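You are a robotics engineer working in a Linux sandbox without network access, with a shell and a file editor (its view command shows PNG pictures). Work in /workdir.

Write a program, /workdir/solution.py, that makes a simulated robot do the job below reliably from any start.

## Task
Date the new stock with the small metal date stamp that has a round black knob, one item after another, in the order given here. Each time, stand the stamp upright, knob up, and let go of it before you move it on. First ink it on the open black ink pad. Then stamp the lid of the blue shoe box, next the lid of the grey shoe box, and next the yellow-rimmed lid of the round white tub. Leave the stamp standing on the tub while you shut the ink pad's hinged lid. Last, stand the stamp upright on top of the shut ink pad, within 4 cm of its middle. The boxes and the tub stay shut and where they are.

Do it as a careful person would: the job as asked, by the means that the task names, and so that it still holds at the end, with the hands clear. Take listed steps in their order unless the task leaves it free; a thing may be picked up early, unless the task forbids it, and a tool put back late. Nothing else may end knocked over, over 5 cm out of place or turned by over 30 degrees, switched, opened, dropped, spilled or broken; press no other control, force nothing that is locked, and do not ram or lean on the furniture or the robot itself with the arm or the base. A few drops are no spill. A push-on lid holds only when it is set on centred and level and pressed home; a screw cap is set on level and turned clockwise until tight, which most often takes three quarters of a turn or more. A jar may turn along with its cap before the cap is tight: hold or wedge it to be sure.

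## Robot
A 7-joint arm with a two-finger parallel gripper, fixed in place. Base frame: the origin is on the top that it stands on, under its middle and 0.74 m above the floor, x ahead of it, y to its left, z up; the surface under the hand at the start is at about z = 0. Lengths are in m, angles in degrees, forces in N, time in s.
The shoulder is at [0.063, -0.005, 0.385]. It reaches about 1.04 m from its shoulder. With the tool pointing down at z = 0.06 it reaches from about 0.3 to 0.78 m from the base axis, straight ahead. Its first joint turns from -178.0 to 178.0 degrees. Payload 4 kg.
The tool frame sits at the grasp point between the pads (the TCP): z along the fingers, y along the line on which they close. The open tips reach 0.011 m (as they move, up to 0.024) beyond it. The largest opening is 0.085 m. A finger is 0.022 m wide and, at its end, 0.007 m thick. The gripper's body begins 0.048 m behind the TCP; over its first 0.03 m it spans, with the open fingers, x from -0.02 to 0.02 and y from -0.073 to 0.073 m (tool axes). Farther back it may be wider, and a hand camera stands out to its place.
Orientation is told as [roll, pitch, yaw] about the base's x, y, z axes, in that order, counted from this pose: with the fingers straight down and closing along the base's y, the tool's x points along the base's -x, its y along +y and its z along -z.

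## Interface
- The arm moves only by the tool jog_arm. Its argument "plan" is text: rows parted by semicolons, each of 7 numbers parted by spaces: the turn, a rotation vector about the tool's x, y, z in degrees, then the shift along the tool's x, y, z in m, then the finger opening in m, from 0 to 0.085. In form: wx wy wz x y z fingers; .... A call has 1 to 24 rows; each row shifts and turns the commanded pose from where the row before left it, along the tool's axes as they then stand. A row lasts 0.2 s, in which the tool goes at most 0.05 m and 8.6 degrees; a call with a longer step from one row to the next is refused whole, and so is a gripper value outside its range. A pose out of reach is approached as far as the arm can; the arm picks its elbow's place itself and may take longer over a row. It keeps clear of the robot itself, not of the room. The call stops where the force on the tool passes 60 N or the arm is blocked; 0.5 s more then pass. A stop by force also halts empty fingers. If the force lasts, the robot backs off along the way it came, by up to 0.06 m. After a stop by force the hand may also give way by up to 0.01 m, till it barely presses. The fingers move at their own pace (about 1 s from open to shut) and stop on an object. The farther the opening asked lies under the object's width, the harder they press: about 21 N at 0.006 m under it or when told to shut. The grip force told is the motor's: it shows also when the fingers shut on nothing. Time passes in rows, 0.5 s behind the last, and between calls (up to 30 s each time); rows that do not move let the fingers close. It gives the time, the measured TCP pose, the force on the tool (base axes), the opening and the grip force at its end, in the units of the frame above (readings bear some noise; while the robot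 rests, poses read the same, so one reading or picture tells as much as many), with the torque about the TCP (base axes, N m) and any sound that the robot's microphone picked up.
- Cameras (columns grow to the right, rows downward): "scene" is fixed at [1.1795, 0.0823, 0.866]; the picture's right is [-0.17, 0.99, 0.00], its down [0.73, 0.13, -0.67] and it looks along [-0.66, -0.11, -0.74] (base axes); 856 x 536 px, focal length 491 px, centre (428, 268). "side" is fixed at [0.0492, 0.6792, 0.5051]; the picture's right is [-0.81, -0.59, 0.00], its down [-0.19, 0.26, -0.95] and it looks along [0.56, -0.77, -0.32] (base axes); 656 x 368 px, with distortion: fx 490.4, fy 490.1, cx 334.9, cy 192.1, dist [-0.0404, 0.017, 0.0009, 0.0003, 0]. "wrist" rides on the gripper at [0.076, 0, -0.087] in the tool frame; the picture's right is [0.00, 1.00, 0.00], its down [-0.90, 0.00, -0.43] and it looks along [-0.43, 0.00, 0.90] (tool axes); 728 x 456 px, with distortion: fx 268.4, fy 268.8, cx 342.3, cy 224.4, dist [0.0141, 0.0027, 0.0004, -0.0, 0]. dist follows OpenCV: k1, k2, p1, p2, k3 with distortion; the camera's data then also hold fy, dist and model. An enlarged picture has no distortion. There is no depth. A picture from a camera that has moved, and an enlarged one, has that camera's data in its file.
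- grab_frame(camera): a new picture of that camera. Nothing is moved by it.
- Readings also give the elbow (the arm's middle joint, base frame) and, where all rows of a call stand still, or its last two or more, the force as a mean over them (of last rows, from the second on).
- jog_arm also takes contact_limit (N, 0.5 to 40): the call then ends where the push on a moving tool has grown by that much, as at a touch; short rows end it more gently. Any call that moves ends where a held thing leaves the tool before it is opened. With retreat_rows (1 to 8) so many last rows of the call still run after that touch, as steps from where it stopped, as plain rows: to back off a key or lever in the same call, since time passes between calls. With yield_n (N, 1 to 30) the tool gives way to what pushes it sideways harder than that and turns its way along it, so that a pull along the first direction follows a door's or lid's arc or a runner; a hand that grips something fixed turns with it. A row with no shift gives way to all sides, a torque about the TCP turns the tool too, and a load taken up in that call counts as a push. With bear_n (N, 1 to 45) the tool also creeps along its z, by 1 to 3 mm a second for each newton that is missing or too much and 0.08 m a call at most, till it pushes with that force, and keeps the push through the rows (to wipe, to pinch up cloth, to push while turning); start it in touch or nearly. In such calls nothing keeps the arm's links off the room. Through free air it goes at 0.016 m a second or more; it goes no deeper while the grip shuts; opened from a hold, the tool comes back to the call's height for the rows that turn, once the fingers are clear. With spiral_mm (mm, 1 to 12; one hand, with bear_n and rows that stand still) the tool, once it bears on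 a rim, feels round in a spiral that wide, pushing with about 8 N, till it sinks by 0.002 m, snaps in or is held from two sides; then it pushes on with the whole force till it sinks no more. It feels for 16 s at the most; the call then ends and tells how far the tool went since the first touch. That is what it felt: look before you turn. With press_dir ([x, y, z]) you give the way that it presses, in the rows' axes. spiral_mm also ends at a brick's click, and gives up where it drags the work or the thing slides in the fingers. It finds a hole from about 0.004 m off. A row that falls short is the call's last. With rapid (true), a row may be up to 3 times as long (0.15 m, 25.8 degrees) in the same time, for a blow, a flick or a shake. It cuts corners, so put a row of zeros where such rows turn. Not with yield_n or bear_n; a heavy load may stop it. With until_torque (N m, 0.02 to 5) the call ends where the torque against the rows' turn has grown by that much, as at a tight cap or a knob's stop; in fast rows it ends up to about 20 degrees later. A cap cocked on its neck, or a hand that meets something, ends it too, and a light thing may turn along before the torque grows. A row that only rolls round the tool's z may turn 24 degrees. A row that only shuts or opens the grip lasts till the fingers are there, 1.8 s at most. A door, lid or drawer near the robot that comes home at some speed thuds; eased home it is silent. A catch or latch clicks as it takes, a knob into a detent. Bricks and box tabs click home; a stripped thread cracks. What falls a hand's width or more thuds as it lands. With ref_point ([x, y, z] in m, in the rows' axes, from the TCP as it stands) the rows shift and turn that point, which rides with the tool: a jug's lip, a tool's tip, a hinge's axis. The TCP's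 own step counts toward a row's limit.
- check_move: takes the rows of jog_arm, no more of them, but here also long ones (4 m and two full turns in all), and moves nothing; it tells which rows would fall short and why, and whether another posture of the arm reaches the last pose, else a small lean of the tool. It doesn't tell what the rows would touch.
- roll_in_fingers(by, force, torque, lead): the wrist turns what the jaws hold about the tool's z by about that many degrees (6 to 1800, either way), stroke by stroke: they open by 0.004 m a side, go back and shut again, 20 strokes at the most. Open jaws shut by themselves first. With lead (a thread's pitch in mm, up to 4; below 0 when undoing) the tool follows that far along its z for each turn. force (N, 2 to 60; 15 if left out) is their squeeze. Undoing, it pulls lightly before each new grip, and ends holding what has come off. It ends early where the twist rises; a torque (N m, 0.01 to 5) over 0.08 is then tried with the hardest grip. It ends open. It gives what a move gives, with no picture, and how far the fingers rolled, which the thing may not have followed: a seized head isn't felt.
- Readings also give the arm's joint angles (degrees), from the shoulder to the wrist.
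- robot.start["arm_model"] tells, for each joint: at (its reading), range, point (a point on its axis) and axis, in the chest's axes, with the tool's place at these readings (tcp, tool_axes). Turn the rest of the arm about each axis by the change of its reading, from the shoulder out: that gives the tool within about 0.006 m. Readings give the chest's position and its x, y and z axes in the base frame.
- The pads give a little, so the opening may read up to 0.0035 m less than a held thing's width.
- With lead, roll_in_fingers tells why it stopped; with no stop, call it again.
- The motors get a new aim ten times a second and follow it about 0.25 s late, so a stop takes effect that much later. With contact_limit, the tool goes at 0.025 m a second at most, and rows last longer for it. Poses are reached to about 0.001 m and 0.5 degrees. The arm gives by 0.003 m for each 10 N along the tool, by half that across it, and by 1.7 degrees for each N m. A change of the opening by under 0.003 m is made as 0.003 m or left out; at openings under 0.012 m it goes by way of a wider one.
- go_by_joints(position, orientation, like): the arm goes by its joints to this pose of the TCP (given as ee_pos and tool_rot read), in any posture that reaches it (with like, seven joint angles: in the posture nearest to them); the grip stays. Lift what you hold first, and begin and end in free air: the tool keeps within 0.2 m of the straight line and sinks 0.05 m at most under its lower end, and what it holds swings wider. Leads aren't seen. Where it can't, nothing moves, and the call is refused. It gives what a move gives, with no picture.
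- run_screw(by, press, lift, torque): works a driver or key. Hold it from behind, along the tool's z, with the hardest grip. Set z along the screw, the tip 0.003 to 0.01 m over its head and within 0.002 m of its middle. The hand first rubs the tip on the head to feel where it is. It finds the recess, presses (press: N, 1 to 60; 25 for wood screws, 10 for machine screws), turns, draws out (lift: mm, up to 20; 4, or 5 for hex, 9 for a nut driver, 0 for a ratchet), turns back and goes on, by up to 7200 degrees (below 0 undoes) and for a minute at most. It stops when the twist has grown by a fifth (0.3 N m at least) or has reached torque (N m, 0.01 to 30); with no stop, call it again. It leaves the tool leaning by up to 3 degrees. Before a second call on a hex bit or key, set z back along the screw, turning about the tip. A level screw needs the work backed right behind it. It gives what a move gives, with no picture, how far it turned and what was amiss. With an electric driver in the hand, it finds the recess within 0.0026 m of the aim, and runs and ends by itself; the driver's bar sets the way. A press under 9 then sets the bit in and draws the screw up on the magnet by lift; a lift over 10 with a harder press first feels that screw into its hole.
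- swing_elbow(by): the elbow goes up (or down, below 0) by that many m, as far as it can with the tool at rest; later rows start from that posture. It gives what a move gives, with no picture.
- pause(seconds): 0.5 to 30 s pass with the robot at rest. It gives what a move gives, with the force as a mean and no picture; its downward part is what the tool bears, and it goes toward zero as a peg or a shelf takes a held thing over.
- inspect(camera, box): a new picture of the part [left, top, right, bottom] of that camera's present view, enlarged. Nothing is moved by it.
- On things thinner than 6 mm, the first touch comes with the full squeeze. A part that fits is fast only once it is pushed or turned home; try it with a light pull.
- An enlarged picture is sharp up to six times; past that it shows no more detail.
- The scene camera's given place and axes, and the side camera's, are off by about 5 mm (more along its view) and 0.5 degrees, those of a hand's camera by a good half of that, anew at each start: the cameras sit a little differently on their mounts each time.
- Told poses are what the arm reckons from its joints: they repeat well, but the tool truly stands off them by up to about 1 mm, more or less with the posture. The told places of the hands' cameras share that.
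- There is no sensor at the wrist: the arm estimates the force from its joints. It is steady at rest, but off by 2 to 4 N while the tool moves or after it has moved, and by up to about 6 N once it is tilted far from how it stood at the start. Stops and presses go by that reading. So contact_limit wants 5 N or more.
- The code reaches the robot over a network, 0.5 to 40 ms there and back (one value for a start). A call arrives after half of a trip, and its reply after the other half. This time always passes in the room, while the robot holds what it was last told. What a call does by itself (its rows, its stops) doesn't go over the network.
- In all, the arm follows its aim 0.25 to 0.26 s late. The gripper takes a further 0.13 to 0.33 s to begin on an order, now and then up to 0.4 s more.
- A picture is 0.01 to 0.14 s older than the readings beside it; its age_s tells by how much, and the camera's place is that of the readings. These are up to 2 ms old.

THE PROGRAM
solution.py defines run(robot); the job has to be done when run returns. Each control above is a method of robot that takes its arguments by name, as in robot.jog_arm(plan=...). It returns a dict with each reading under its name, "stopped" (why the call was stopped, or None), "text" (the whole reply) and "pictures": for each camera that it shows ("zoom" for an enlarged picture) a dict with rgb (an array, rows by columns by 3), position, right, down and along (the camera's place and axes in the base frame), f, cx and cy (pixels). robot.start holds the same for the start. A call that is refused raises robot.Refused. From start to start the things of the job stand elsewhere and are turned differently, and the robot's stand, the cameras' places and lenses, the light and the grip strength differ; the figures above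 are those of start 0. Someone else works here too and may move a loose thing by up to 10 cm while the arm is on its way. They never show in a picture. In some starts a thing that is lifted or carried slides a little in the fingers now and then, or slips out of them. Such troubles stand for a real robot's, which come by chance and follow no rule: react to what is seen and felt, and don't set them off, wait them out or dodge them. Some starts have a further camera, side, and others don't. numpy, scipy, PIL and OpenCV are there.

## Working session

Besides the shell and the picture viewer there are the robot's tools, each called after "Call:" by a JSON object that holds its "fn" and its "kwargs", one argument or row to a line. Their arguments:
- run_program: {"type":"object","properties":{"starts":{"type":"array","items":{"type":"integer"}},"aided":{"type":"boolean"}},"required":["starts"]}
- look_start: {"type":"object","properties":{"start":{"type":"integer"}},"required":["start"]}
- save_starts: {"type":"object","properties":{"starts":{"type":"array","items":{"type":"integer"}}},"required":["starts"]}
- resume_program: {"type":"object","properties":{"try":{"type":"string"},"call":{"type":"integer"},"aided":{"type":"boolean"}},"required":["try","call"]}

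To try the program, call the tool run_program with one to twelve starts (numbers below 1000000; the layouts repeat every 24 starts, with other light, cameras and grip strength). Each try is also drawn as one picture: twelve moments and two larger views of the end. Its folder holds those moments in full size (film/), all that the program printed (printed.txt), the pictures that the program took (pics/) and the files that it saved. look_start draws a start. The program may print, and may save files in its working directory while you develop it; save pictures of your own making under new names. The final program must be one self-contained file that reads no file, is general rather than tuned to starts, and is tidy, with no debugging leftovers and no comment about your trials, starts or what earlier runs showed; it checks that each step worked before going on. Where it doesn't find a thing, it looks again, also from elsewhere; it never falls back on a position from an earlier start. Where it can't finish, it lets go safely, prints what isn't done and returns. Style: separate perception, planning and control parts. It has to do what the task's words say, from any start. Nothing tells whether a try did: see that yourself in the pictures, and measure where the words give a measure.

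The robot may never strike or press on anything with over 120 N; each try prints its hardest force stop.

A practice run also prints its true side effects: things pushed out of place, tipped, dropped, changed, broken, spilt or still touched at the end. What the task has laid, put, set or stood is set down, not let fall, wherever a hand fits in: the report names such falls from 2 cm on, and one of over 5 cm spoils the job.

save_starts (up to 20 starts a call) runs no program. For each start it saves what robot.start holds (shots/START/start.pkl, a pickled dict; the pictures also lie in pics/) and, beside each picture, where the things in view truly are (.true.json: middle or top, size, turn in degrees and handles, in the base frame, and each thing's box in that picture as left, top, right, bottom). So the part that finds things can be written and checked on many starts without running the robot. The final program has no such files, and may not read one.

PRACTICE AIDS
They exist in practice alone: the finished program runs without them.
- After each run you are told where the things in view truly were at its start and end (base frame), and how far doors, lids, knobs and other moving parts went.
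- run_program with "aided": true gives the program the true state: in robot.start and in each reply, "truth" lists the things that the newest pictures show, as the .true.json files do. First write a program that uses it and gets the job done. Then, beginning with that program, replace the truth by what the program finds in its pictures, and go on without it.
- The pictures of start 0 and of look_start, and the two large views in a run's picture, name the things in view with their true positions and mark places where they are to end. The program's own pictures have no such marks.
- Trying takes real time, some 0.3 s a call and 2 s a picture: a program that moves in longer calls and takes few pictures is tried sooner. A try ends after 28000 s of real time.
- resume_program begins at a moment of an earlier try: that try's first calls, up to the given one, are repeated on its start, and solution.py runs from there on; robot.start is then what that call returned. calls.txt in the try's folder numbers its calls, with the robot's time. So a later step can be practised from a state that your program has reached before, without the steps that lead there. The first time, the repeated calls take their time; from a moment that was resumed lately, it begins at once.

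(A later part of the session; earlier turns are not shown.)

```bash
cd /workdir && cat src/3_planning.py
```

```text
# ======================================================================================
# Planning
# ======================================================================================

WIDE_OPEN = 0.085
READY_OPENING = 0.052
LOOK_DISTANCE = 0.10
HOVER_HEIGHT = 0.03
STOPOVER_HOVER = 0.08
CARRY_GAP = 0.028
TIGHT_GAP = 0.002
SLACKS = (0.0, 0.003, 0.007)
LID_FAR_BACK = 128.0
LID_RAISED = 115.0
LID_NEARLY_SHUT = 7.0
RIM_OPENING = 0.020
FOLDED_ELBOW = 122.0
EASY_RADIUS = 0.55
HEADINGS = np.arange(-150.0, 151.0, 10.0)
LEANS = np.arange(-60.0, 81.0, 5.0)
BANKS = np.arange(-40.0, 41.0, 20.0)
PUSH_LEANS = (-20.0, -5.0, 0.0, 5.0, 15.0, 30.0, 45.0, 60.0)
# Where to push the stamp: how far up its stem, and at what cost.
PUSHED_PARTS = ((0.025, 0.0), (0.012, 5.0), (0.040, 5.0), (KNOB_HEIGHT, 12.0))
# Where to push the lid: how far along and from its hinge, and with how long a run-up.
LID_TOUCHES = ((0.0, 0.055, 0.025), (0.0, 0.063, 0.010), (0.038, 0.063, 0.010),
               (-0.038, 0.063, 0.010))


@lru_cache(maxsize=None)
def hand_skin(opening):
    """Points on the fingers, and on the rest of the hand, in the tool frame."""
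    parts = hand_parts(opening)
    return skin_of(parts[:2], 0.02), skin_of(parts[2:], 0.03)


def clearance(hands, points, solids):
    """For each of the hand's frames, how far points that ride on it stay from table and solids."""
    axes = hands.axes.transpose(0, 2, 1)
    placed = hands.origin[:, None] + points @ axes
    spine = hands.origin[:, None] + np.linspace(0.03, -0.3, 6)[:, None] * axes[:, None, 2]
    gap = placed[..., 2].min(axis=1)
    for solid in solids:
        close = solid.distance(spine).min(axis=1) < 0.15
        gap[close] = np.minimum(gap[close], solid.distance(placed[close]).min(axis=1))
    return gap


def crowding(gap, least, ample):
    """The cost of a clearance: none when it is ample, endless under the least allowed."""
    return np.where(gap < least, np.inf, 4.0 * np.maximum(1.0 - gap / ample, 0.0) ** 2)


def cheapest(costs, poses, count=8):
    """The indices of the cheapest poses, leaving out those much like a cheaper one."""
    scaled, chosen = poses * [200.0, 200.0, 200.0, 1.0, 1.0, 1.0], []
    for index in np.argsort(costs):
        if len(chosen) == count or not np.isfinite(costs[index]):
            break
        if all(np.abs(scaled[index] - scaled[other]).max() > 14.0 for other in chosen):
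            chosen.append(index)
    return chosen


def best_poses(costs, poses, count=8):
    poses = listed(poses)
    return poses[cheapest(costs.ravel(), poses, count)]


def banked(poses):
    """A list of the poses, each with every bank."""
    return listed(poses[..., None, :] + hand_poses(np.zeros(3), bank=BANKS))


def flipped(postures):
    """The same poses with the wrist the other way round."""
    return wrapped(postures * [1, 1, 1, 1, 1, -1, 1] + [0, 0, 0, 0, 180, 0, 180])


def steps_between(first, last, stride):
    """Postures from one to another, without the first; the last joint takes longer strides."""
    count = np.ceil(np.abs((last - first) * [1, 1, 1, 1, 1, 1, 0.5]).max() / stride)
    return np.linspace(first, last, max(int(count), 1) + 1)[1:]


class Kinematics:
    """The arm with its elbow up, in the upright plane through shoulder and wrist."""

    def __init__(self, start):
        model = start["arm_model"]
        joints = np.array(model["point"])
        self.shoulder = start["chest position"] + np.array([*joints[0, :2], joints[1, 2]])
        self.upper_arm = np.linalg.norm(joints[3] - joints[1])
        self.forearm = np.linalg.norm(joints[5] - joints[3])
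        self.hand = np.linalg.norm(model["tcp"] - joints[5])
        self.low, self.high = np.array(model["range"]).T

    def bearing(self, points):
        return direction_of(points[..., :3] - self.shoulder)

    def swing(self, poses):
        """How far each pose's heading is turned from straight out."""
        return poses[..., 3] - self.bearing(poses)

    def postures(self, hands):
        """The joint angles for each hand frame, the wrist the way round that twists it least."""
        reach = hands.origin - self.hand * hands.axes[..., 2] - self.shoulder
        upper, fore = self.upper_arm, self.forearm
        cos_elbow = ((reach ** 2).sum(axis=-1) - upper ** 2 - fore ** 2) / (2 * upper * fore)
        elbow = np.arccos(np.clip(cos_elbow, -1.0, 1.0))
        pitch = (np.arctan2(np.linalg.norm(reach[..., :2], axis=-1), reach[..., 2])
                 - np.arctan2(fore * np.sin(elbow), upper + fore * np.cos(elbow)))
        swing, pitch, elbow = direction_of(reach), np.degrees(pitch), np.degrees(elbow)
        forearm = turned("z", swing) @ turned("y", pitch + elbow)
        rest = forearm.swapaxes(-1, -2) @ hands.axes @ turned("z", 180.0)
        twist = -direction_of(rest[..., 2])
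        bend = np.degrees(np.arccos(np.clip(rest[..., 2, 2], -1.0, 1.0)))
        roll = -np.degrees(np.arctan2(rest[..., 2, 1], -rest[..., 2, 0]))
        angles = np.stack([swing, pitch, 0 * swing, elbow, twist, bend, roll], axis=-1)
        twisted = np.abs(twist) + np.abs(roll) > 200.0
        return np.where(twisted[..., None], flipped(angles), angles)

    def forward(self, postures):
        """The elbow, the wrist and the hand's frame for each posture."""
        swing, pitch, _, elbow, twist, bend, roll = postures.T
        upper_arm = turned("z", swing) @ turned("y", pitch)
        forearm = upper_arm @ turned("y", elbow)
        axes = forearm @ turned("z", -twist) @ turned("y", bend) @ turned("z", 180.0 - roll)
        elbows = self.shoulder + self.upper_arm * upper_arm[..., 2]
        wrists = elbows + self.forearm * forearm[..., 2]
        return elbows, wrists, Thing(wrists + self.hand * axes[..., 2], axes)

    def strain(self, postures):
        """The cost of each posture: it grows near the joints' ends and is endless past them."""
        room, elbow = np.minimum(postures - self.low, self.high - postures), postures[:, 3]
        least = np.array([5.0, 5.0, 0.0, 2.0, 10.0, 4.0, 10.0])
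        ample = np.array([20.0, 20.0, 1.0, 10.0, 80.0, 20.0, 80.0])
        cost = (2.0 * (np.maximum(1.0 - room / ample, 0.0) ** 2).sum(axis=-1)
                + 4.0 * np.maximum(1.0 - elbow / 45.0, 0.0) ** 2
                + 3.0 * np.maximum((elbow - FOLDED_ELBOW) / 8.0, 0.0) ** 2)
        return np.where((room < least).any(axis=-1) | (elbow < 12.0), np.inf, cost)


@dataclass(frozen=True)
class Hold:
    """A part of the stamp to take it by: how far up its stem that part is, how wide it is,
    and how far the fingers open around it."""
    height: float
    width: float
    opening: float

    @property
    def on_knob(self):
        return self.height == KNOB_HEIGHT


KNOB_HOLD = Hold(KNOB_HEIGHT, 2 * KNOB_RADIUS, READY_OPENING)
TIGHT_KNOB_HOLD = replace(KNOB_HOLD, opening=0.044)
BODY_HOLDS = (Hold(0.020, 0.047, 0.062), Hold(0.020, 0.025, 0.040))


def ways_to_hold(stamp):
    """For each hold that the stamp offers as it lies: the hand's headings, and their costs."""
    ways = [(TIGHT_KNOB_HOLD, direction_of(stamp.axes[:, 2]), np.arange(-45.0, 46.0, 15.0))]
    ways += [(hold, direction_of(across) + 90.0, np.array([-10.0, 0.0, 10.0]))
             for hold, across in zip(BODY_HOLDS, stamp.axes.T) if abs(across[2]) < 0.2]
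    return [(hold, heading + np.r_[skews, skews + 180.0], np.tile(2 * skews / skews.max(), 2) ** 2)
            for hold, heading, skews in ways]


@dataclass(frozen=True)
class Move:
    """A pose at which the hand acts: to take the stamp with a hold, to push something by a
    shift, or to put the stamp down, on the target or on the way there."""
    pose: np.ndarray
    hold: Hold = None
    push: np.ndarray = None
    on_target: bool = False


@dataclass(frozen=True)
class LidMove:
    """Poses through which the hand pushes the pad's lid shut, or pulls it by its rim to an
    angle. From the first of them it only looks."""
    path: np.ndarray
    pull_to: float = None


@dataclass(frozen=True)
class Grip:
    """How the hand holds the stamp: the stamp in the tool frame, and the hand's lean and its
    height over the stamp's lowest point as it took it."""
    hold: Hold
    stamp: Stamp
    lean: float
    height: float

    @staticmethod
    def at(pose, hold, stamp):
        return Grip(hold, stamp.relative_to(frame_of(pose)), pose[4],
                    pose[2] - stamp.point(STAMP_SKIN)[:, 2].min())

    @property
    def standing_lean(self):
        """The lean at which the hand can stand the stamp up; None if there is no such lean."""
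        x, y, z = self.stamp.axes[:, 2]
        lean = np.degrees(np.arctan2(x, -z))
        possible = self.hold.on_knob and abs(y) < 0.12 and LEANS[0] - 1 < lean < LEANS[-1] + 1
        return lean if possible else None


@dataclass(frozen=True)
class Route:
    """A way to a goal: straight up, by the joints from one posture to another, straight down."""
    rise: float
    first: np.ndarray
    last: np.ndarray
    goal: np.ndarray


class Planner:
    """Chooses hand poses and ways between them among the things, as last seen."""

    def __init__(self, kinematics, things, room):
        self.kinematics, self.things, self.room = kinematics, things, room
        self.table_points = []
        self.mishaps = []
        self.pushes_tried = []
        self.slack = 0.0

    def bolder(self, slack):
        """The same planner, but content with that much less clearance."""
        planner = copy(self)
        planner.slack = slack
        return planner

    def note_table(self):
        """Where the things stand, there is table; stopovers are kept to that area."""
        self.table_points += [thing.point(corner) for thing in self.things.values()
                              for corner in corners(thing.solids()[0].low, thing.solids()[0].high)]

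    def besides(self, kind):
        return [thing for other, thing in self.things.items() if other is not kind]

    def solids(self, left_out=None):
        solids = [Solid(np.zeros(3), np.eye(3), *ROBOT_STAND), *solids_of(self.besides(left_out))]
        return [solid.shrunk(self.slack) for solid in solids]

    # ---- what a pose costs

    def arm_room(self, postures):
        """How far the arm stays from tall things in each posture."""
        elbows, wrists, hands = self.kinematics.forward(postures)
        camera = hands.origin + hands.axes @ (HAND_CAMERA * [0.7, 0.0, 1.0])
        points = np.vstack([np.linspace(elbows, wrists, 4), np.linspace(wrists, hands.origin, 4),
                            [camera, 0.6 * elbows + 0.4 * self.kinematics.shoulder]])
        return self.room.distance(points).min(axis=0)

    def arm_cost(self, postures):
        return self.kinematics.strain(postures) + 3 * crowding(self.arm_room(postures), 0.04, 0.13)

    def cost(self, poses, opening, solids, least=0.005):
        """Strain, nearness to things, and likeness to poses at which something went wrong."""
        cost = self.arm_cost(self.kinematics.postures(frame_of(poses)))
        for mishap in self.mishaps:
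            cost += 3.0 * (np.abs(poses - mishap) < [0.05, 0.05, 0.05, 18, 12, 12]).all(axis=1)
        fingers, rest = hand_skin(opening)
        for points, limits in ((fingers, (least - 0.003, 0.012)), (rest, (least, 0.035))):
            usable = np.isfinite(cost)
            cost[usable] += crowding(clearance(frame_of(poses[usable]), points, solids), *limits)
        return cost

    def station_cost(self, poses, opening, least=0.005, solids=None):
        """The cost of working on the stamp at each pose, with the ways in and out."""
        flat, solids = listed(poses), solids or self.solids(Stamp)
        cost = (self.cost(flat, opening, solids, least) + (self.kinematics.swing(flat) / 150.0) ** 2
                + (flat[:, 4] / np.where(flat[:, 4] > 0, 60.0, 40.0)) ** 2 + (flat[:, 5] / 40) ** 2)
        for others in (backed_off(flat, 0.02), backed_off(flat, 0.05),
                       backed_off(flat, LOOK_DISTANCE), shifted(flat, 0.04 * UP)):
            usable = np.isfinite(cost)
            cost[usable] += 0.15 * self.cost(others[usable], opening, solids, least)
        return cost.reshape(poses.shape[:-1])

    def sees(self, poses, thing):
        """Whether nothing stands between the hand's camera and a thing."""
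        eyes = poses[..., :3] + hand_axes(poses) @ HAND_CAMERA
        line = np.linspace(middle_of(thing), eyes, 30)[2:]
        return gaps(line, self.solids(type(thing))).min(axis=0) > 0.006

    def around(self, point, leans, headings=None):
        """Hand poses at a point, for every lean (rows) and heading (columns)."""
        bearing = self.kinematics.bearing(point)
        swings = HEADINGS if headings is None else wrapped(headings - bearing)
        return hand_poses(point, bearing + swings, np.array(leans)[:, None])

    # ---- where to look from

    def home(self, bearing):
        """A pose high over the table from which the hand's camera sees much of it."""
        place = self.kinematics.shoulder + turned("z", bearing) @ [0.42, 0.0, 0.0]
        return hand_poses(np.r_[place[:2], 0.38], bearing, 20.0)

    def viewpoints(self, thing, distance, count):
        """Poses from which the hand's camera sees a thing from about a distance."""
        poses = np.tile(self.around(middle_of(thing), np.arange(-20.0, 61.0, 10.0)), (3, 1, 1, 1))
        extra = np.array([0.0, 0.06, 0.12])[:, None, None]
        axes = hand_axes(poses)
        sight = axes @ turned("y", -15.0) @ UP
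        poses[..., :3] -= (distance + extra)[..., None] * sight + axes @ HAND_CAMERA
        cost = self.cost(listed(poses), WIDE_OPEN, self.solids(), 0.035)
        cost = (cost.reshape(poses.shape[:-1]) + 12.0 * extra + 6.0 * (1.0 + sight[..., 2])
                + np.abs(HEADINGS) / 100.0 + 10.0 * ~self.sees(poses, thing))
        poses = listed(poses)
        return poses[cheapest(cost.ravel(), poses * [0.0, 0.0, 0.0, 0.25, 0.5, 0.0], count)]

    def lookouts(self, place, grip, target):
        """Poses short of a placing from which the target shows past the fingers and the stamp."""
        backs, lifts = np.array(list(itertools.product(np.arange(0.0, 0.25, 0.02),
                                                       np.arange(0.04, 0.17, 0.02)))).T
        ahead = turned("z", place[3])[:, 0]
        poses = place + hand_poses(np.outer(lifts, UP) - np.outer(backs, ahead))
        hands = frame_of(poses)
        marks = (target.point(LOOKS[type(target)].marks) - hands.origin[:, None]) @ hands.axes
        rays = marks - HAND_CAMERA
        seen = np.abs(np.degrees(np.arctan2(-rays[..., 0], rays[..., 2])) - 10.0) < 20.0
        for solid in grip.stamp.solids():
            seen &= solid.distance(np.linspace(HAND_CAMERA, marks, 30)).min(axis=0) > 0.005
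        cost = (self.cost(poses, grip.hold.width, self.solids(), CARRY_GAP)
                + 30.0 * lifts + 8.0 * backs - 6.0 * seen.mean(axis=1))
        cost[clearance(hands, grip.stamp.point(STAMP_SKIN), self.solids()) < CARRY_GAP] = np.inf
< truncated lines 331-411 >
...  return np.where(shut.reshape(cost.shape) < 0.002, np.inf, cost), poses

    def picks_to_stand(self, spots, hand):
        """Picks after which the stamp can be stood on one of the spots."""
        stamp = self.things[Stamp]
        hold = KNOB_HOLD if stamp.upright else TIGHT_KNOB_HOLD
        if stamp.upright:
            cost, poses = self.pick_poses(hold, LEANS, None, hand)
            across = np.sin(np.radians(poses[..., 3] - direction_of(stamp.axes[:, 0])))
            cost += across ** 2
        else:
            headings = direction_of(stamp.axes[:, 2]) + np.array([0.0, 180.0])
            cost, poses = self.pick_poses(hold, LEANS, headings, hand)
            cost, poses = cost.reshape(-1, 1), listed(poses)[:, None]
        swing = self.kinematics.swing
        for row in np.flatnonzero(np.isfinite(cost).any(axis=1)):
            place_cost, places = self.standings(Grip.at(poses[row, 0], hold, stamp), spots)
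            turn = np.abs(swing(poses[row])[:, None] - swing(places)) / 300.0
            cost[row] += (place_cost + turn).min(axis=1)
        return [Move(pose, hold) for pose in best_poses(cost, poses)]

    def picks_to_lay(self, hand):
        """Picks, also askew or by the body, after which a lying stamp can be laid down better."""
        stamp = self.things[Stamp]
        moves = []
        for hold, headings, skew_cost in ways_to_hold(stamp):
            cost, poses = self.pick_poses(hold, LEANS[::2], headings, hand)
            cost, poses = (cost + skew_cost).ravel(), listed(poses)
            for index in cheapest(cost, poses, 4):
                after = self.layings(Grip.at(poses[index], hold, stamp), stamp.knob)[0].min()
                moves.append((-cost[index] - after, Move(poses[index], hold)))
        return [move for gain, move in ranked(moves) if np.isfinite(gain)]

    def push_points(self, way):
        """(cost, point, lead) triples: where a push may begin, and how far before the stamp."""
        stamp, steps = self.things[Stamp], np.arange(0.0, 0.1, 0.002)
        floor = stamp.point(STAMP_SKIN)[:, 2].min()
        for part, cost in PUSHED_PARTS[:1 if stamp.upright else None]:
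            line = stamp.point(part * UP) - steps[:, None] * way
            gap = np.min([solid.distance(line) for solid in stamp.solids()], axis=0)
            start = np.argmax(gap > 0.018)
            lead = steps[start] - steps[gap < 0.009].max()
            for height, extra in ((0.007, 0.0), (0.016, 1.0)):
                yield cost + extra, np.r_[line[start, :2], floor + height], lead

    def push_starts(self, kind, way, push_points):
        """The best (cost, pose, lead) triples that bring the shut fingertips behind a thing."""
        extras, points, leads = map(np.array, zip(*push_points))
        headings = direction_of(way) + np.arange(0.0, 360.0, 15.0)
        poses = banked(np.array([self.around(point, PUSH_LEANS, headings) for point in points]))
        extras, leads = np.repeat([extras, leads], len(poses) // len(points), axis=1)
        lowest = np.abs(hand_axes(poses)[:, 2, :2]) @ [0.011, 0.007]
        poses = shifted(backed_off(poses, finger_reach(0.0)), np.outer(lowest, UP))
        cost = extras + self.station_cost(poses, 0.0, TIGHT_GAP,
                                          self.solids(kind) + self.things[kind].solids())
        usable, onward = np.isfinite(cost), cost.copy()
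        onward[usable] += self.cost(shifted(poses, np.outer(leads + 0.02, way))[usable], 0.0,
                                    self.solids(kind), TIGHT_GAP)
        return [(cost[index], poses[index], leads[index]) for index in cheapest(onward, poses)]

    def pushes(self):
        """Ways to push the stamp into the open."""
        lengths = np.arange(0.02, 0.27, 0.02)
        ways = turned("z", np.arange(0, 360, 15)) @ self.things[GreyBox].axes[:, 0]
        worths = self.worth_of_shifts(lengths[:, None, None] * ways).T - 5.0 * lengths
        worths[:, 0] -= 2.0
        for start, way in self.pushes_tried:
            if level_distance(start, self.things[Stamp].body) < 0.02:
                worths[ways @ way > 0.9] -= 1.0
        moves = []
        for worth, way in zip(worths, ways):
            if np.isfinite(worth[0]):
                for cost, pose, lead in self.push_starts(Stamp, way, self.push_points(way)):
                    shifts = (lengths[:, None] + lead) * way
                    costs = self.cost(pose + hand_poses(shifts), 0.0, self.solids(Stamp), TIGHT_GAP)
                    gains = worth - 0.2 * (cost + np.maximum.accumulate(costs))
                    moves.append((gains.max(), Move(pose, push=shifts[gains.argmax()])))
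        return [move for gain, move in ranked(moves) if np.isfinite(gain)]

    def worth_of_shifts(self, shifts):
        """How good it would be to have pushed the stamp by each shift, given by length (rows) and
        direction (columns); minus infinity where something is in the way or support ends."""
        stamp, others = self.things[Stamp], self.besides(Stamp)
        skin, body = stamp.point(STAMP_SKIN), stamp.body
        level = level_under(body, others)
        walls = solids_of([thing for thing in others if not level_under(body, [thing])])
        gap, gap_now = (np.min([wall.distance(points).min(axis=-1) for wall in walls], axis=0)
                        for points in (skin + shifts[..., None, :], skin))
        supported = (np.all([level_under(body + shifts + step, others) == level
                             for step in level_shifts(0.03, 0.03)], axis=0) if level
                     else depth_within(self.table_points, body + shifts)
                     > min(depth_within(self.table_points, body) - 0.005, 0.03))
        possible = np.minimum.accumulate(supported & (gap > min(gap_now, 0.005) - 0.003))
        shifts = shifts[possible]
        around = (stamp.knob + shifts) * [1.0, 1.0, 0.0] + (level + 0.05) * UP
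        openness = (gaps(around[:, None] + level_shifts(0.12, 0.02), walls) > 0).mean(axis=1)
        radius = level_distance(body + shifts, self.kinematics.shoulder)
        worth = np.full(gap.shape, -np.inf)
        worth[possible] = (10.0 * openness + 60.0 * gap[possible].clip(max=0.04)
                           - 0.4 * self.taking_cost(shifts).clip(max=25.0)
                           - 40.0 * (np.abs(radius - 0.52) - 0.16).clip(0.0)
                           - 3.0 * sum(level_distance(body + shifts, start) < 0.035
                                       for start, _ in self.pushes_tried))
        return worth

    def taking_cost(self, shifts):
        """About what it would cost to take the stamp once it is pushed by each shift."""
        stamp, costs = self.things[Stamp], []
        for hold, headings, skew_cost in ways_to_hold(stamp):
            poses = self.around(stamp.point(hold.height * UP) + 0.013 * UP, [0.0, 30.0], headings)
            poses = poses + hand_poses(shifts)[:, None, None]
            cost = self.cost(listed(poses), hold.opening, self.solids(Stamp))
            costs.append((cost.reshape(poses.shape[:-1]) + skew_cost).min(axis=(1, 2)))
        return np.min(costs, axis=0)

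    def way_out(self, hand, grip):
        """A small shift after which a stamp that lay against something can be lifted past it."""
        solids, shifts = self.solids(Stamp), level_shifts(0.04, 0.008)
        load = grip.stamp.placed_in(hand).point(STAMP_SKIN)
        column = np.vstack([load + lift * UP for lift in np.arange(0.015, 0.13, 0.015)])
        worth = gaps(column + shifts[:, None], solids).min(axis=1).clip(max=0.012)
        for points in (load, hand.point(np.vstack(hand_skin(grip.hold.width)))):
            least = min(gaps(points + 0.005 * UP, solids).min(), 0.004) - 0.001
            for share in (0.5, 1.0):
                moved = points + 0.005 * UP + share * shifts[:, None]
                worth[gaps(moved, solids).min(axis=1) < least] = -np.inf
        return shifts[np.argmax(worth - 0.1 * np.linalg.norm(shifts, axis=1))] + 0.005 * UP

    def picks(self, kind, hand):
        """Ways to go about the stamp, the most direct first. Tight ones come later: on those
        the hand may brush something, which ends the move."""
        stamp = self.things[Stamp]
        for slacks in (SLACKS[:2], SLACKS[2:]):
            planners = [self.bolder(slack) for slack in slacks]
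            for planner in planners:
                yield from planner.picks_to_stand(self.spots_on(self.things[kind]), hand)
                yield from planner.picks_to_stand(self.free_spots(stamp.knob), hand)
                if not stamp.upright:
                    yield from planner.picks_to_lay(hand)
            yield from planners[0].pushes()

    # ---- the ink pad, and ways between poses

    def lid_ways(self, hand):
        """Ways to shut the lid or, where there is no room behind it, to raise it first."""
        angle = self.things[Pad].lid_angle
        for planner in map(self.bolder, SLACKS):
            if angle <= LID_FAR_BACK:
                for touch in LID_TOUCHES:
                    yield from planner.lid_sweeps(hand, *touch)
            if angle > 95.0:
                yield from planner.lid_lifts(min(angle - 20.0, LID_RAISED))

    def lid_sweeps(self, hand, offset, radius, run_up):
        """Ways to push the lid down with the shut fingertips, the best first."""
        pad = self.things[Pad]
        angles = np.linspace(pad.lid_angle, LID_NEARLY_SHUT, int(pad.lid_angle / 7.0) + 2)
        pads = [replace(pad, lid_angle=angle) for angle in angles]
        touches = np.array([pad.lid().point([offset, -radius, LID_THICKNESS]) for pad in pads])
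        normals = np.array([pad.lid().axes[:, 2] for pad in pads])
        stances = banked(self.around(pad.origin, np.arange(-40.0, 71.0, 10.0)))
        axes = hand_axes(stances)
        tips = corners((-0.010, -0.007, 0.020), (0.010, 0.007, finger_reach(0.0)))
        tips = tips @ axes.transpose(0, 2, 1)
        middle = tips.mean(axis=1, keepdims=True)
        depth = ((middle - tips) @ normals.T).max(axis=1)
        paths = np.repeat(stances[:, None], len(angles), axis=1)
        paths[..., :3] = touches + depth[..., None] * normals - middle
        behind = shifted(paths[:, 0], run_up * np.r_[normals[0, :2], max(normals[0, 2], 0.0)])
        above = shifted(behind, 0.08 * UP)

        cost = self.cost(behind, 0.0, self.solids(), 0.005)
        for poses, opening in ((above, READY_OPENING), ((above + behind) / 2, 0.0)):
            usable = np.isfinite(cost)
            cost[usable] = np.maximum(cost[usable],
                                      self.cost(poses[usable], opening, self.solids(), 0.008))
        skin = np.vstack(hand_skin(0.0))
        for step in range(len(angles) - 1, -1, -3):
            usable = np.isfinite(cost)
            poses = paths[usable, step]
            gap = clearance(frame_of(poses), skin[skin[:, 2] < -0.012], pads[step].solids())
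            cost[usable] = np.maximum(cost[usable], crowding(gap, 0.0, 0.015)
                                      + self.cost(poses, 0.0, self.solids(Pad), 0.008))
        across = np.sin(np.radians(stances[:, 3] - direction_of(pad.axes[:, 0])))
        hooked = (axes[..., 2] @ pad.axes[:, 1]).clip(0.0)
        cost += (np.abs(stances[:, 4:]) @ [1 / 30.0, 1 / 15.0] + 0.3 * across ** 2 + 2.0 * hooked
                 + np.abs(stances[:, 3:] - hand[3:]).sum(axis=1) / 300.0)
        return [LidMove(np.vstack([above[index], behind[index], paths[index]]))
                for index in cheapest(cost, stances, 4)]

    def lid_lifts(self, goal):
        """Ways to pinch a side rim of the lid from the front, and to pull the lid up by it."""
        pad = self.things[Pad]
        angles = np.linspace(pad.lid_angle, goal, 10)
        lids = [replace(pad, lid_angle=angle).lid() for angle in angles]
        moves = []
        for side, flip, slant in itertools.product((-1, 1), (0, 180), range(-30, 41, 10)):
            grip = [side * (PAD_HALF[0] - 0.001), -0.05, 0.005 - 0.00018 * abs(slant)]
            rims = np.array([lid.point(grip) for lid in lids])
            heading = self.around(rims[0], [0.0], direction_of(pad.axes[:, 1]) + flip)[0, 0, 3]
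            leans = np.cos(np.radians(flip)) * (180.0 - angles - slant)
            arc = backed_off(hand_poses(rims, heading, leans), finger_reach(0.0))
            path = np.vstack([backed_off(arc[0], 0.09), backed_off(arc[0], 0.02), arc])
            cost = self.cost(path, RIM_OPENING, self.solids(Pad), 0.004).max()
            moves.append((-cost - (slant / 12.0) ** 2, LidMove(path, goal)))
        return [move for gain, move in ranked(moves) if np.isfinite(gain)]

    def pad_pushes(self, shift):
        """Ways to push the shut pad by the middle of a side, each a part of the shift."""
        pad = self.things[Pad]
        sides = [(shift @ way, way, half) for axis, half in zip(pad.axes.T, PAD_HALF)
                 for way in (axis, -axis)]
        for length, way, half in ranked(sides)[:2]:
            start = pad.origin - (half + 0.02) * way + 0.005 * UP
            for _, pose, lead in self.push_starts(Pad, way, [(0.0, start, 0.006)]):
                yield Move(pose, push=(length + lead) * way)

    def route(self, hand, posture, goal, opening, grip):
        """A low and easy way from the hand's frame and posture to a pose; None if none is clear."""
        kinematics, solids = self.kinematics, self.solids()
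        points = np.vstack([*hand_skin(grip.hold.width), grip.stamp.point(STAMP_SKIN)] if grip
                           else hand_skin(opening))
        ends = Thing(np.array([hand.origin, goal[:3]]), np.array([hand.axes, hand_axes(goal)]))
        least_gap = min(clearance(ends, points, solids).min() - 0.002, CARRY_GAP)
        least_room = min(self.arm_room(kinematics.postures(ends)).min() - 0.01, 0.045)
        best = np.inf, None
        for height in np.arange(ends.origin[:, 2].min(), 0.45, 0.015):
            rises = np.maximum(height - ends.origin[:, 2], 0.0)
            tops = ends.moved(rises[:, None] * UP)
            if 15.0 * rises.sum() > best[0] or clearance(tops, points, solids).min() < least_gap:
                break
            first, over = kinematics.postures(tops)
            first = min(first, flipped(first), key=lambda one: np.abs(one - posture).sum())
            for last in (over, flipped(over)):
                path = np.vstack([first, steps_between(first, last, 2.0)])
                room = self.arm_room(path).min()
                gap = clearance(kinematics.forward(path)[2], points, solids).min()
                effort = np.abs((last - first) * [1, 1, 1, 1, 2, 1, 0.3]).max() / 100.0
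                cost = (15.0 * rises.sum() + effort + kinematics.strain(last[None])[0]
                        + crowding(gap, CARRY_GAP - 0.003, 0.06) + crowding(room, least_room, 0.13))
                if cost < best[0] and (first[3] > 5.0 or not rises[0]):
                    best = cost, Route(rises[0], first, last, goal)
        return best[1]
```

```bash
cd /workdir && cat src/4_control.py
```

```text
# ======================================================================================
# Control
# ======================================================================================

MAX_ROWS = 22
JOINT_STRIDE = 30.0
TOUCH_FORCE = 7.0
BUMP_FORCE = 13.0


class Refusal(Setback):
    """The robot would not make a move."""


def frames_along(frames, stride, swing=7.0):
    """Frames on the straight legs between the given ones, without the first."""
    way = []
    for start, end in zip(frames, frames[1:]):
        shift = end.origin - start.origin
        turn = Rotation.from_matrix(start.axes.T @ end.axes).as_rotvec(degrees=True)
        count = max(np.linalg.norm(shift) / stride, np.linalg.norm(turn) / swing, 1.0)
        for share in np.linspace(0.0, 1.0, int(np.ceil(count - 0.01)) + 1)[1:]:
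            axes = start.axes @ Rotation.from_rotvec(share * turn, degrees=True).as_matrix()
            way.append(Thing(start.origin + share * shift, axes))
    return way


class Arm:
    """Moves the hand through poses. A move that fails, or loses the stamp, raises Setback."""

    def __init__(self, robot, kinematics):
        self.robot = robot
        self.kinematics = kinematics
        self.reading = robot.start
        self.opening = WIDE_OPEN
        self.grip = None
        self.aim = self.pose

    @property
    def frame(self):
        return tool_frame(self.reading)

    @property
    def pose(self):
        frame = self.frame
        bearing = self.kinematics.bearing(frame.origin)
        heading, dip, turn = Rotation.from_matrix(frame.axes).as_euler("ZYX", degrees=True)
        return hand_poses(frame.origin, bearing + wrapped(heading - bearing), -dip,
                          wrapped(turn - 180.0))

    @property
    def posture(self):
        return np.array(self.reading["joint angles"])

    def holds(self, hold):
        return self.opening == 0.0 and abs(self.reading["opening"] - hold.width) < 0.006

    def order(self, control, **arguments):
        """Call one of the robot's controls and take in its readings."""
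        try:
            self.reading = control(**arguments)
        except self.robot.Refused as refusal:
            raise Refusal(f"a move was refused: {refusal}") from refusal
        if self.grip and not self.holds(self.grip.hold):
            raise Setback("the stamp has left the fingers")

    def is_at(self, goal):
        frame = self.frame
        turn = Rotation.from_matrix(frame.axes.T @ goal.axes).magnitude()
        return turn < 0.03 and np.linalg.norm(frame.origin - goal.origin) < 0.004

    def jog(self, frames, **options):
        """One call through the frames, with a still row at its end."""
        rows = []
        for start, end in zip([self.frame, *frames], [*frames, frames[-1]]):
            turn = Rotation.from_matrix(start.axes.T @ end.axes).as_rotvec(degrees=True)
            rows.append([*turn, *start.local(end.origin), self.opening])
        plan = "; ".join(" ".join(f"{value:.5f}" for value in row) for row in rows)
        self.order(self.robot.jog_arm, plan=plan, **options)
        if not (self.reading["stopped"] or self.is_at(frames[-1])):
            self.rest(0.8)

    def follow(self, way, stride, **options):
        """Go straight through the frames; False where the hand was stopped or fell short."""
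        frames = frames_along([self.frame, *way], stride)
        for leg in np.array_split(frames, -(-len(frames) // MAX_ROWS)):
            self.jog(leg, **options)
            pressed = np.linalg.norm(self.reading["contact_force"]) > BUMP_FORCE
            if not (self.reading["stopped"] or self.is_at(leg[-1]) or pressed):
                self.jog(frames_along([self.frame, leg[-1]], stride)[:MAX_ROWS], **options)
            if self.reading["stopped"] or not self.is_at(leg[-1]):
                return False
        return True

    def move(self, poses, stride=0.03, **options):
        self.aim = poses[-1]
        if not self.follow(map(frame_of, poses), stride, **options):
            raise Setback("the hand was stopped on its way")

    def shift(self, shift, stride=0.03, **options):
        """Shift the hand without turning it; False where it was stopped or fell short."""
        return self.follow([self.frame.moved(shift)], stride, **options)

    def back_off(self, distance):
        return self.shift(-distance * self.frame.axes[:, 2], 0.02)

    def take_posture(self, posture, halvings=3):
        """Go by the joints, which keeps the elbow on top; a refused step is taken in halves."""
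        hand = self.kinematics.forward(posture)[2]
        turn = Rotation.from_matrix(hand.axes @ np.diag([-1.0, 1.0, -1.0]))
        try:
            self.order(self.robot.go_by_joints, position=hand.origin.tolist(),
                       orientation=turn.as_euler("xyz", degrees=True).tolist(),
                       like=posture.tolist())
        except Refusal:
            if not halvings:
                raise
            self.take_posture((self.posture + posture) / 2, halvings - 1)
            self.take_posture(posture, halvings - 1)
        if self.reading["stopped"]:
            raise Setback("the arm was stopped on its way")

    def travel(self, route):
        self.aim = route.goal
        if route.rise > 0.002 and not self.shift(route.rise * UP):
            raise Setback("the hand was stopped as it rose")
        for posture in steps_between(route.first, route.last, JOINT_STRIDE):
            self.take_posture(posture)
        if not self.is_at(frame_of(route.goal)):
            self.move([route.goal])

    def touch_down(self, depth, stride=0.004):
        """Creep down by up to a depth; True where the hand met something."""
        self.aim = shifted(self.pose, -depth * UP)
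        return not self.shift(-depth * UP, stride, contact_limit=TOUCH_FORCE)

    def push(self, shift):
        """Push lightly along a shift, then draw clear; gives the shift that was made."""
        start = self.frame.origin
        self.shift(shift, 0.005, contact_limit=TOUCH_FORCE)
        made = self.frame.origin - start
        self.shift(-0.01 * unit(shift))
        self.back_off(LOOK_DISTANCE)
        return made

    def set_fingers(self, opening):
        """Open or shut the fingers, and so give up any grip."""
        self.grip = None
        if opening != self.opening:
            self.opening = opening
            self.order(self.robot.jog_arm, plan=f"0 0 0 0 0 0 {opening}")

    def rest(self, seconds):
        self.order(self.robot.pause, seconds=seconds)
```

```bash
cd /workdir && cat src/5_job.py
```

```text
# ======================================================================================
# The job
# ======================================================================================

ROUNDS_PER_STEP = 30
PAD_PUSHES = 4
PLACE_LEEWAY = 0.045
KINDS = (BlueBox, GreyBox, Tub, Pad, Stamp)


def has_moved(before, after):
    """Whether a thing is too far from where it was thought to be to go on with a plan for it."""
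    marks, allowed = LOOKS[type(before)].marks, 0.02
    if isinstance(before, Stamp):
        marks, allowed = np.outer([KNOB_HEIGHT, 0.03], UP), 0.007
    return np.linalg.norm(after.point(marks) - before.point(marks), axis=1).max() > allowed


class Job:
    def __init__(self, robot):
        self.kinematics = Kinematics(robot.start)
        self.arm = Arm(robot, self.kinematics)
        self.eyes = Eyes(robot, self.arm)
        self.things = self.eyes.things
        self.planner = Planner(self.kinematics, self.things, self.eyes.room)
        self.last_stamp = self.pad_place = None
        self.bad_landings = 0

    def steps(self):
        """Each step's name, and one round of work on it that tells whether it is done."""
        return [("find the things", self.survey),
                ("ink the stamp", self.ink_stamp),
                ("stamp the blue box", lambda: self.stand_stamp_on(BlueBox)),
                ("stamp the grey box", lambda: self.stand_stamp_on(GreyBox)),
                ("stamp the tub", lambda: self.stand_stamp_on(Tub)),
                ("shut the ink pad", self.shut_pad),
                ("keep the ink pad in its place", self.return_pad),
                ("stand the stamp on the shut pad", lambda: self.stand_stamp_on(Pad))]

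    def persist(self, work):
        """Repeat a round of work, recovering from setbacks, until it tells that it is done."""
        for _ in range(ROUNDS_PER_STEP):
            try:
                if work():
                    return
                reason = "it did not work out"
            except Setback as setback:
                reason = str(setback)
                self.planner.mishaps.append(self.arm.aim)
                self.recover()
        raise Unfinished(reason)

    # ---- getting about

    def travel(self, goal):
        """Go to a pose by a clear way; False, without moving, if the arm has none."""
        arm = self.arm
        route = self.planner.route(arm.frame, arm.posture, goal, arm.opening, arm.grip)
        if route:
            arm.travel(route)
        return bool(route)

    def travel_for(self, options, start_of=lambda pose: pose):
        """Go to the start of the first option to which there is a way, and give that option."""
        for option in options:
            if self.travel(start_of(option)):
                return option
        self.go_home()
        raise Setback("there is no way to reach it")

    def go_home(self, turn=0.0):
        """Go high over the middle of the things."""
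        arm = self.arm
        places = [thing.origin for thing in self.things.values() if not isinstance(thing, Box)]
        home = self.planner.home(self.kinematics.bearing(np.mean(places or [arm.pose[:3]], axis=0))
                                 + turn)
        if not self.travel(home):
            arm.shift(max(0.3 - arm.pose[2], 0.0) * UP)
            arm.shift(home[:3] - arm.pose[:3])
            arm.take_posture(self.kinematics.postures(frame_of(home)))

    def recover(self):
        """After a setback: note a lost stamp, and take the hand clear of what it is near."""
        arm = self.arm
        if arm.grip:
            if arm.holds(arm.grip.hold):
                with suppress(Setback):
                    arm.shift(0.04 * UP, contact_limit=BUMP_FORCE)
                    return
            self.last_stamp = arm.grip.stamp.placed_in(arm.frame)
            arm.set_fingers(arm.grip.hold.opening)
            arm.rest(1.5)
        if arm.pose[2] < 0.25:
            arm.back_off(0.06)
        arm.set_fingers(READY_OPENING)

    # ---- looking

    def survey(self):
        """Find all five things, from more places if need be, and measure the ink pad."""
        for turn in (0.0, 25.0, -25.0):
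            self.go_home(turn)
            self.eyes.discover(self.eyes.all_views())
            self.eyes.review("wrist")
            missing = [kind.label for kind in KINDS if kind not in self.things]
            if not missing:
                self.planner.note_table()
                self.inspect_pad()
                self.pad_place = self.things[Pad].origin
                return True
        raise Unfinished("not found: " + ", ".join(missing))

    def examine(self, candidate):
        """Measure a thing from close by, from several sides if need be: (confidence, thing)."""
        best = 0.0, candidate
        distance = 0.21 + (LOOKS[type(candidate)].extent - LOOKS[Stamp].extent)
        for pose in self.planner.viewpoints(candidate, distance, 3):
            if best[0] < SURE and self.travel(pose):
                guess = best[1] if best[0] > LIKELY else candidate
                best = ranked([best, self.eyes.measure(guess)])[0]
        return best

    def find(self, last):
        """Look for a thing where it was last, then farther off, from one place after another."""
        kind = type(last)
        if not self.arm.grip:
            self.arm.set_fingers(WIDE_OPEN)
        below = replace(last, origin=last.origin * [1.0, 1.0, 0.0])
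        rounds = [(pose, near(last, 0.3)) for pose in self.planner.viewpoints(below, 0.42, 3)]
        rounds += [(pose, self.eyes.within_reach) for thing in self.things.values()
                   for pose in self.planner.viewpoints(thing, 0.42, 1)]
        examined = []
        for pose, allowed in rounds:
            self.travel(pose)
            views = [self.eyes.review("wrist"), *map(self.eyes.view, self.eyes.fixed_cameras)]
            for _, candidate in self.eyes.candidates(last, views, allowed, 6)[:4]:
                if all(level_distance(middle_of(candidate), middle_of(other)) > 0.04
                       for _, other in examined):
                    examined.append(self.examine(candidate))
                    if examined[-1][0] > SURE:
                        break
            if examined and ranked(examined)[0][0] > LIKELY:
                self.things[kind] = ranked(examined)[0][1]
                return
        raise Unfinished(f"the {kind.label} is nowhere to be seen")

    def locate(self, kind):
        """Measure a thing from where the hand is or, failing that, search for it."""
        known = self.things[kind]
        if not self.eyes.sight(kind):
            if kind is Stamp:
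                self.last_stamp = self.things.pop(Stamp)
            self.find(known)

    def still_there(self, kind):
        """Measure a thing anew; True, with the hand as it was, if the plan for it still holds."""
        before, pose, opening = self.things[kind], self.arm.pose, self.arm.opening
        if self.planner.sees(pose, before):
            self.locate(kind)
        if has_moved(before, self.things[kind]):
            return False
        if not self.arm.is_at(frame_of(pose)):
            self.travel_for([pose])
        if not self.arm.grip:
            self.arm.set_fingers(opening)
        return True

    def inspect_pad(self):
        self.travel_for(self.planner.viewpoints(self.things[Pad], 0.27, 4))
        self.locate(Pad)
        self.eyes.measure_lid()

    # ---- the stamp

    def ink_stamp(self):
        if self.things[Pad].shut:
            self.inspect_pad()
            raise Setback("the ink pad is not open")
        return self.stand_stamp_on(Pad) and not self.things[Pad].shut

    def stand_stamp_on(self, kind):
        if not self.arm.grip:
            self.take_stamp(kind)
        return bool(self.arm.grip) and self.put_stamp(kind)

    def take_stamp(self, kind):
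        """Take the stamp, or push it to where that can be done."""
        arm = self.arm
        if Stamp not in self.things:
            self.find(self.last_stamp)
        self.eyes.review("scene")
        arm.set_fingers(READY_OPENING)
        planned_for = self.things[Stamp]
        try:
            move = self.travel_for(self.planner.picks(kind, arm.pose),
                                   lambda move: backed_off(move.pose, LOOK_DISTANCE))
        except Setback:
            self.last_stamp = self.things.pop(Stamp)
            raise
        if not self.still_there(Stamp):
            return
        stamp = self.last_stamp = self.things[Stamp]
        part = (move.hold.height if move.hold else 0.03) * UP
        pose = shifted(move.pose, stamp.point(part) - planned_for.point(part))
        arm.set_fingers(move.hold.opening if move.hold else 0.0)
        arm.move([backed_off(pose, 0.04)], 0.02)
        del self.things[Stamp]
        arm.move([pose], 0.005, contact_limit=BUMP_FORCE)
        if move.hold:
            self.grasp(Grip.at(pose, move.hold, stamp))
        else:
            self.push_stamp(move)

    def grasp(self, grip):
        arm = self.arm
        arm.set_fingers(0.0)
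        if not arm.holds(grip.hold):
            arm.set_fingers(grip.hold.opening)
            raise Setback("the fingers missed the stamp")
        arm.grip, self.bad_landings = grip, 0
        if not self.last_stamp.upright:
            arm.shift(self.planner.way_out(arm.frame, grip), 0.005, contact_limit=BUMP_FORCE)

    def push_stamp(self, move):
        self.planner.pushes_tried.append((self.last_stamp.body, unit(move.push)))
        self.planner.mishaps += [move.pose] * 2
        self.last_stamp = self.last_stamp.moved(self.arm.push(move.push))

    def put_stamp(self, kind):
        """Put the held stamp on the target, or at a stopover; True if it stands on the target.
        One that keeps landing amiss has turned in the fingers, and is put down to be retaken."""
        arm = self.arm
        moves = self.planner.placings(arm.grip, kind if self.bad_landings < 2 else None, arm.pose)
        options = ((move, stop) for move in moves for stop in self.first_stops(move, kind))
        move, _ = self.travel_for(options, lambda option: option[1])
        place = move.pose
        if move.on_target:
            planned_for = self.things[kind]
            self.locate(kind)
            shift = self.things[kind].origin - planned_for.origin
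            if np.linalg.norm(shift) > 0.02:
                return False
            place = shifted(place, shift)
            self.travel_for([shifted(place, HOVER_HEIGHT * UP)])
        self.set_down(place, 0.010 if move.on_target else 0.05)
        if self.planner.sees(arm.pose, self.things[Stamp]):
            self.locate(Stamp)
        self.eyes.review("wrist")
        return move.on_target and self.things[kind].bears(self.things[Stamp])

    def first_stops(self, move, kind):
        if move.on_target:
            return self.planner.lookouts(move.pose, self.arm.grip, self.things[kind])
        return [shifted(move.pose, STOPOVER_HOVER * UP)]

    def set_down(self, place, overshoot):
        """Lower the stamp until it bears on something, and let go. It touches early where it has
        slid down in the fingers; that counts once a second touch agrees."""
        arm, grip = self.arm, self.arm.grip
        touched = arm.touch_down(arm.pose[2] - place[2] + overshoot)
        if touched and arm.pose[2] > place[2] + 0.008:
            touched = arm.shift(0.006 * UP) and arm.touch_down(0.014, 0.002)
        if not touched:
            self.bad_landings += 1
            raise Setback("the stamp did not come to rest where it should")
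        self.things[Stamp] = grip.stamp.placed_in(frame_of(place))
        arm.set_fingers(grip.hold.opening)
        arm.move([backed_off(arm.pose, LOOK_DISTANCE)], 0.02)

    # ---- the ink pad

    def shut_pad(self):
        arm = self.arm
        self.eyes.review("scene")
        self.inspect_pad()
        pad = self.things[Pad]
        if pad.shut:
            return True
        arm.set_fingers(READY_OPENING)
        move = self.travel_for(self.planner.lid_ways(arm.pose), lambda move: move.path[0])
        if self.still_there(Pad):
            path = shifted(move.path[1:], self.things[Pad].origin - pad.origin)
            if move.pull_to:
                self.pull_lid(path, move.pull_to)
            else:
                self.push_lid(path)
            arm.set_fingers(READY_OPENING)
        return False

    def pull_lid(self, path, angle):
        arm = self.arm
        arm.set_fingers(RIM_OPENING)
        arm.move(path[:2], 0.005, contact_limit=BUMP_FORCE)
        arm.set_fingers(0.0)
        arm.follow(map(frame_of, path[2:]), 0.005, contact_limit=BUMP_FORCE)
        arm.set_fingers(RIM_OPENING)
        self.things[Pad] = replace(self.things[Pad], lid_angle=angle)
        arm.back_off(0.06)

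    def push_lid(self, path):
        arm = self.arm
        arm.set_fingers(0.0)
        arm.move(path, 0.005, contact_limit=BUMP_FORCE)
        arm.touch_down(0.020, 0.001)
        self.things[Pad] = replace(self.things[Pad], lid_angle=0.0)
        arm.move([shifted(arm.pose, 0.08 * UP)], 0.02)

    def return_pad(self):
        """Where the shut pad has slid far from its place, push it back by halves."""
        for _ in range(PAD_PUSHES):
            back = self.pad_place - self.things[Pad].origin
            if np.linalg.norm(back) < PLACE_LEEWAY:
                return True
            for move in self.planner.pad_pushes(back / 2):
                if self.travel(backed_off(move.pose, LOOK_DISTANCE)):
                    self.push_pad(move)
                    break
            self.inspect_pad()
        print("Not done: keep the ink pad in its place.")
        return True

    def push_pad(self, move):
        arm = self.arm
        arm.set_fingers(0.0)
        arm.move([move.pose], 0.005, contact_limit=BUMP_FORCE)
        self.things[Pad] = self.things[Pad].moved(arm.push(move.push))
        arm.set_fingers(READY_OPENING)

    # ---- the end

    def empty_hand(self):
        if self.arm.grip:
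            self.put_stamp(None)
        return not self.arm.grip

    def withdraw(self):
        """Put down what is still held, and take the hand clear."""
        arm = self.arm
        with suppress(Unfinished, Setback):
            self.persist(self.empty_hand)
        if arm.grip:
            with suppress(Setback):
                arm.touch_down(arm.pose[2])
            arm.set_fingers(arm.grip.hold.opening)
            arm.back_off(LOOK_DISTANCE)
        arm.shift(0.08 * UP)


def run(robot):
    job = Job(robot)
    steps = job.steps()
    try:
        while steps:
            job.persist(steps[0][1])
            steps.pop(0)
    except Exception as reason:
        print(f"Not done: {', '.join(name for name, _ in steps)} ({reason}).")
    with suppress(Setback, robot.Refused):
        job.withdraw()
```

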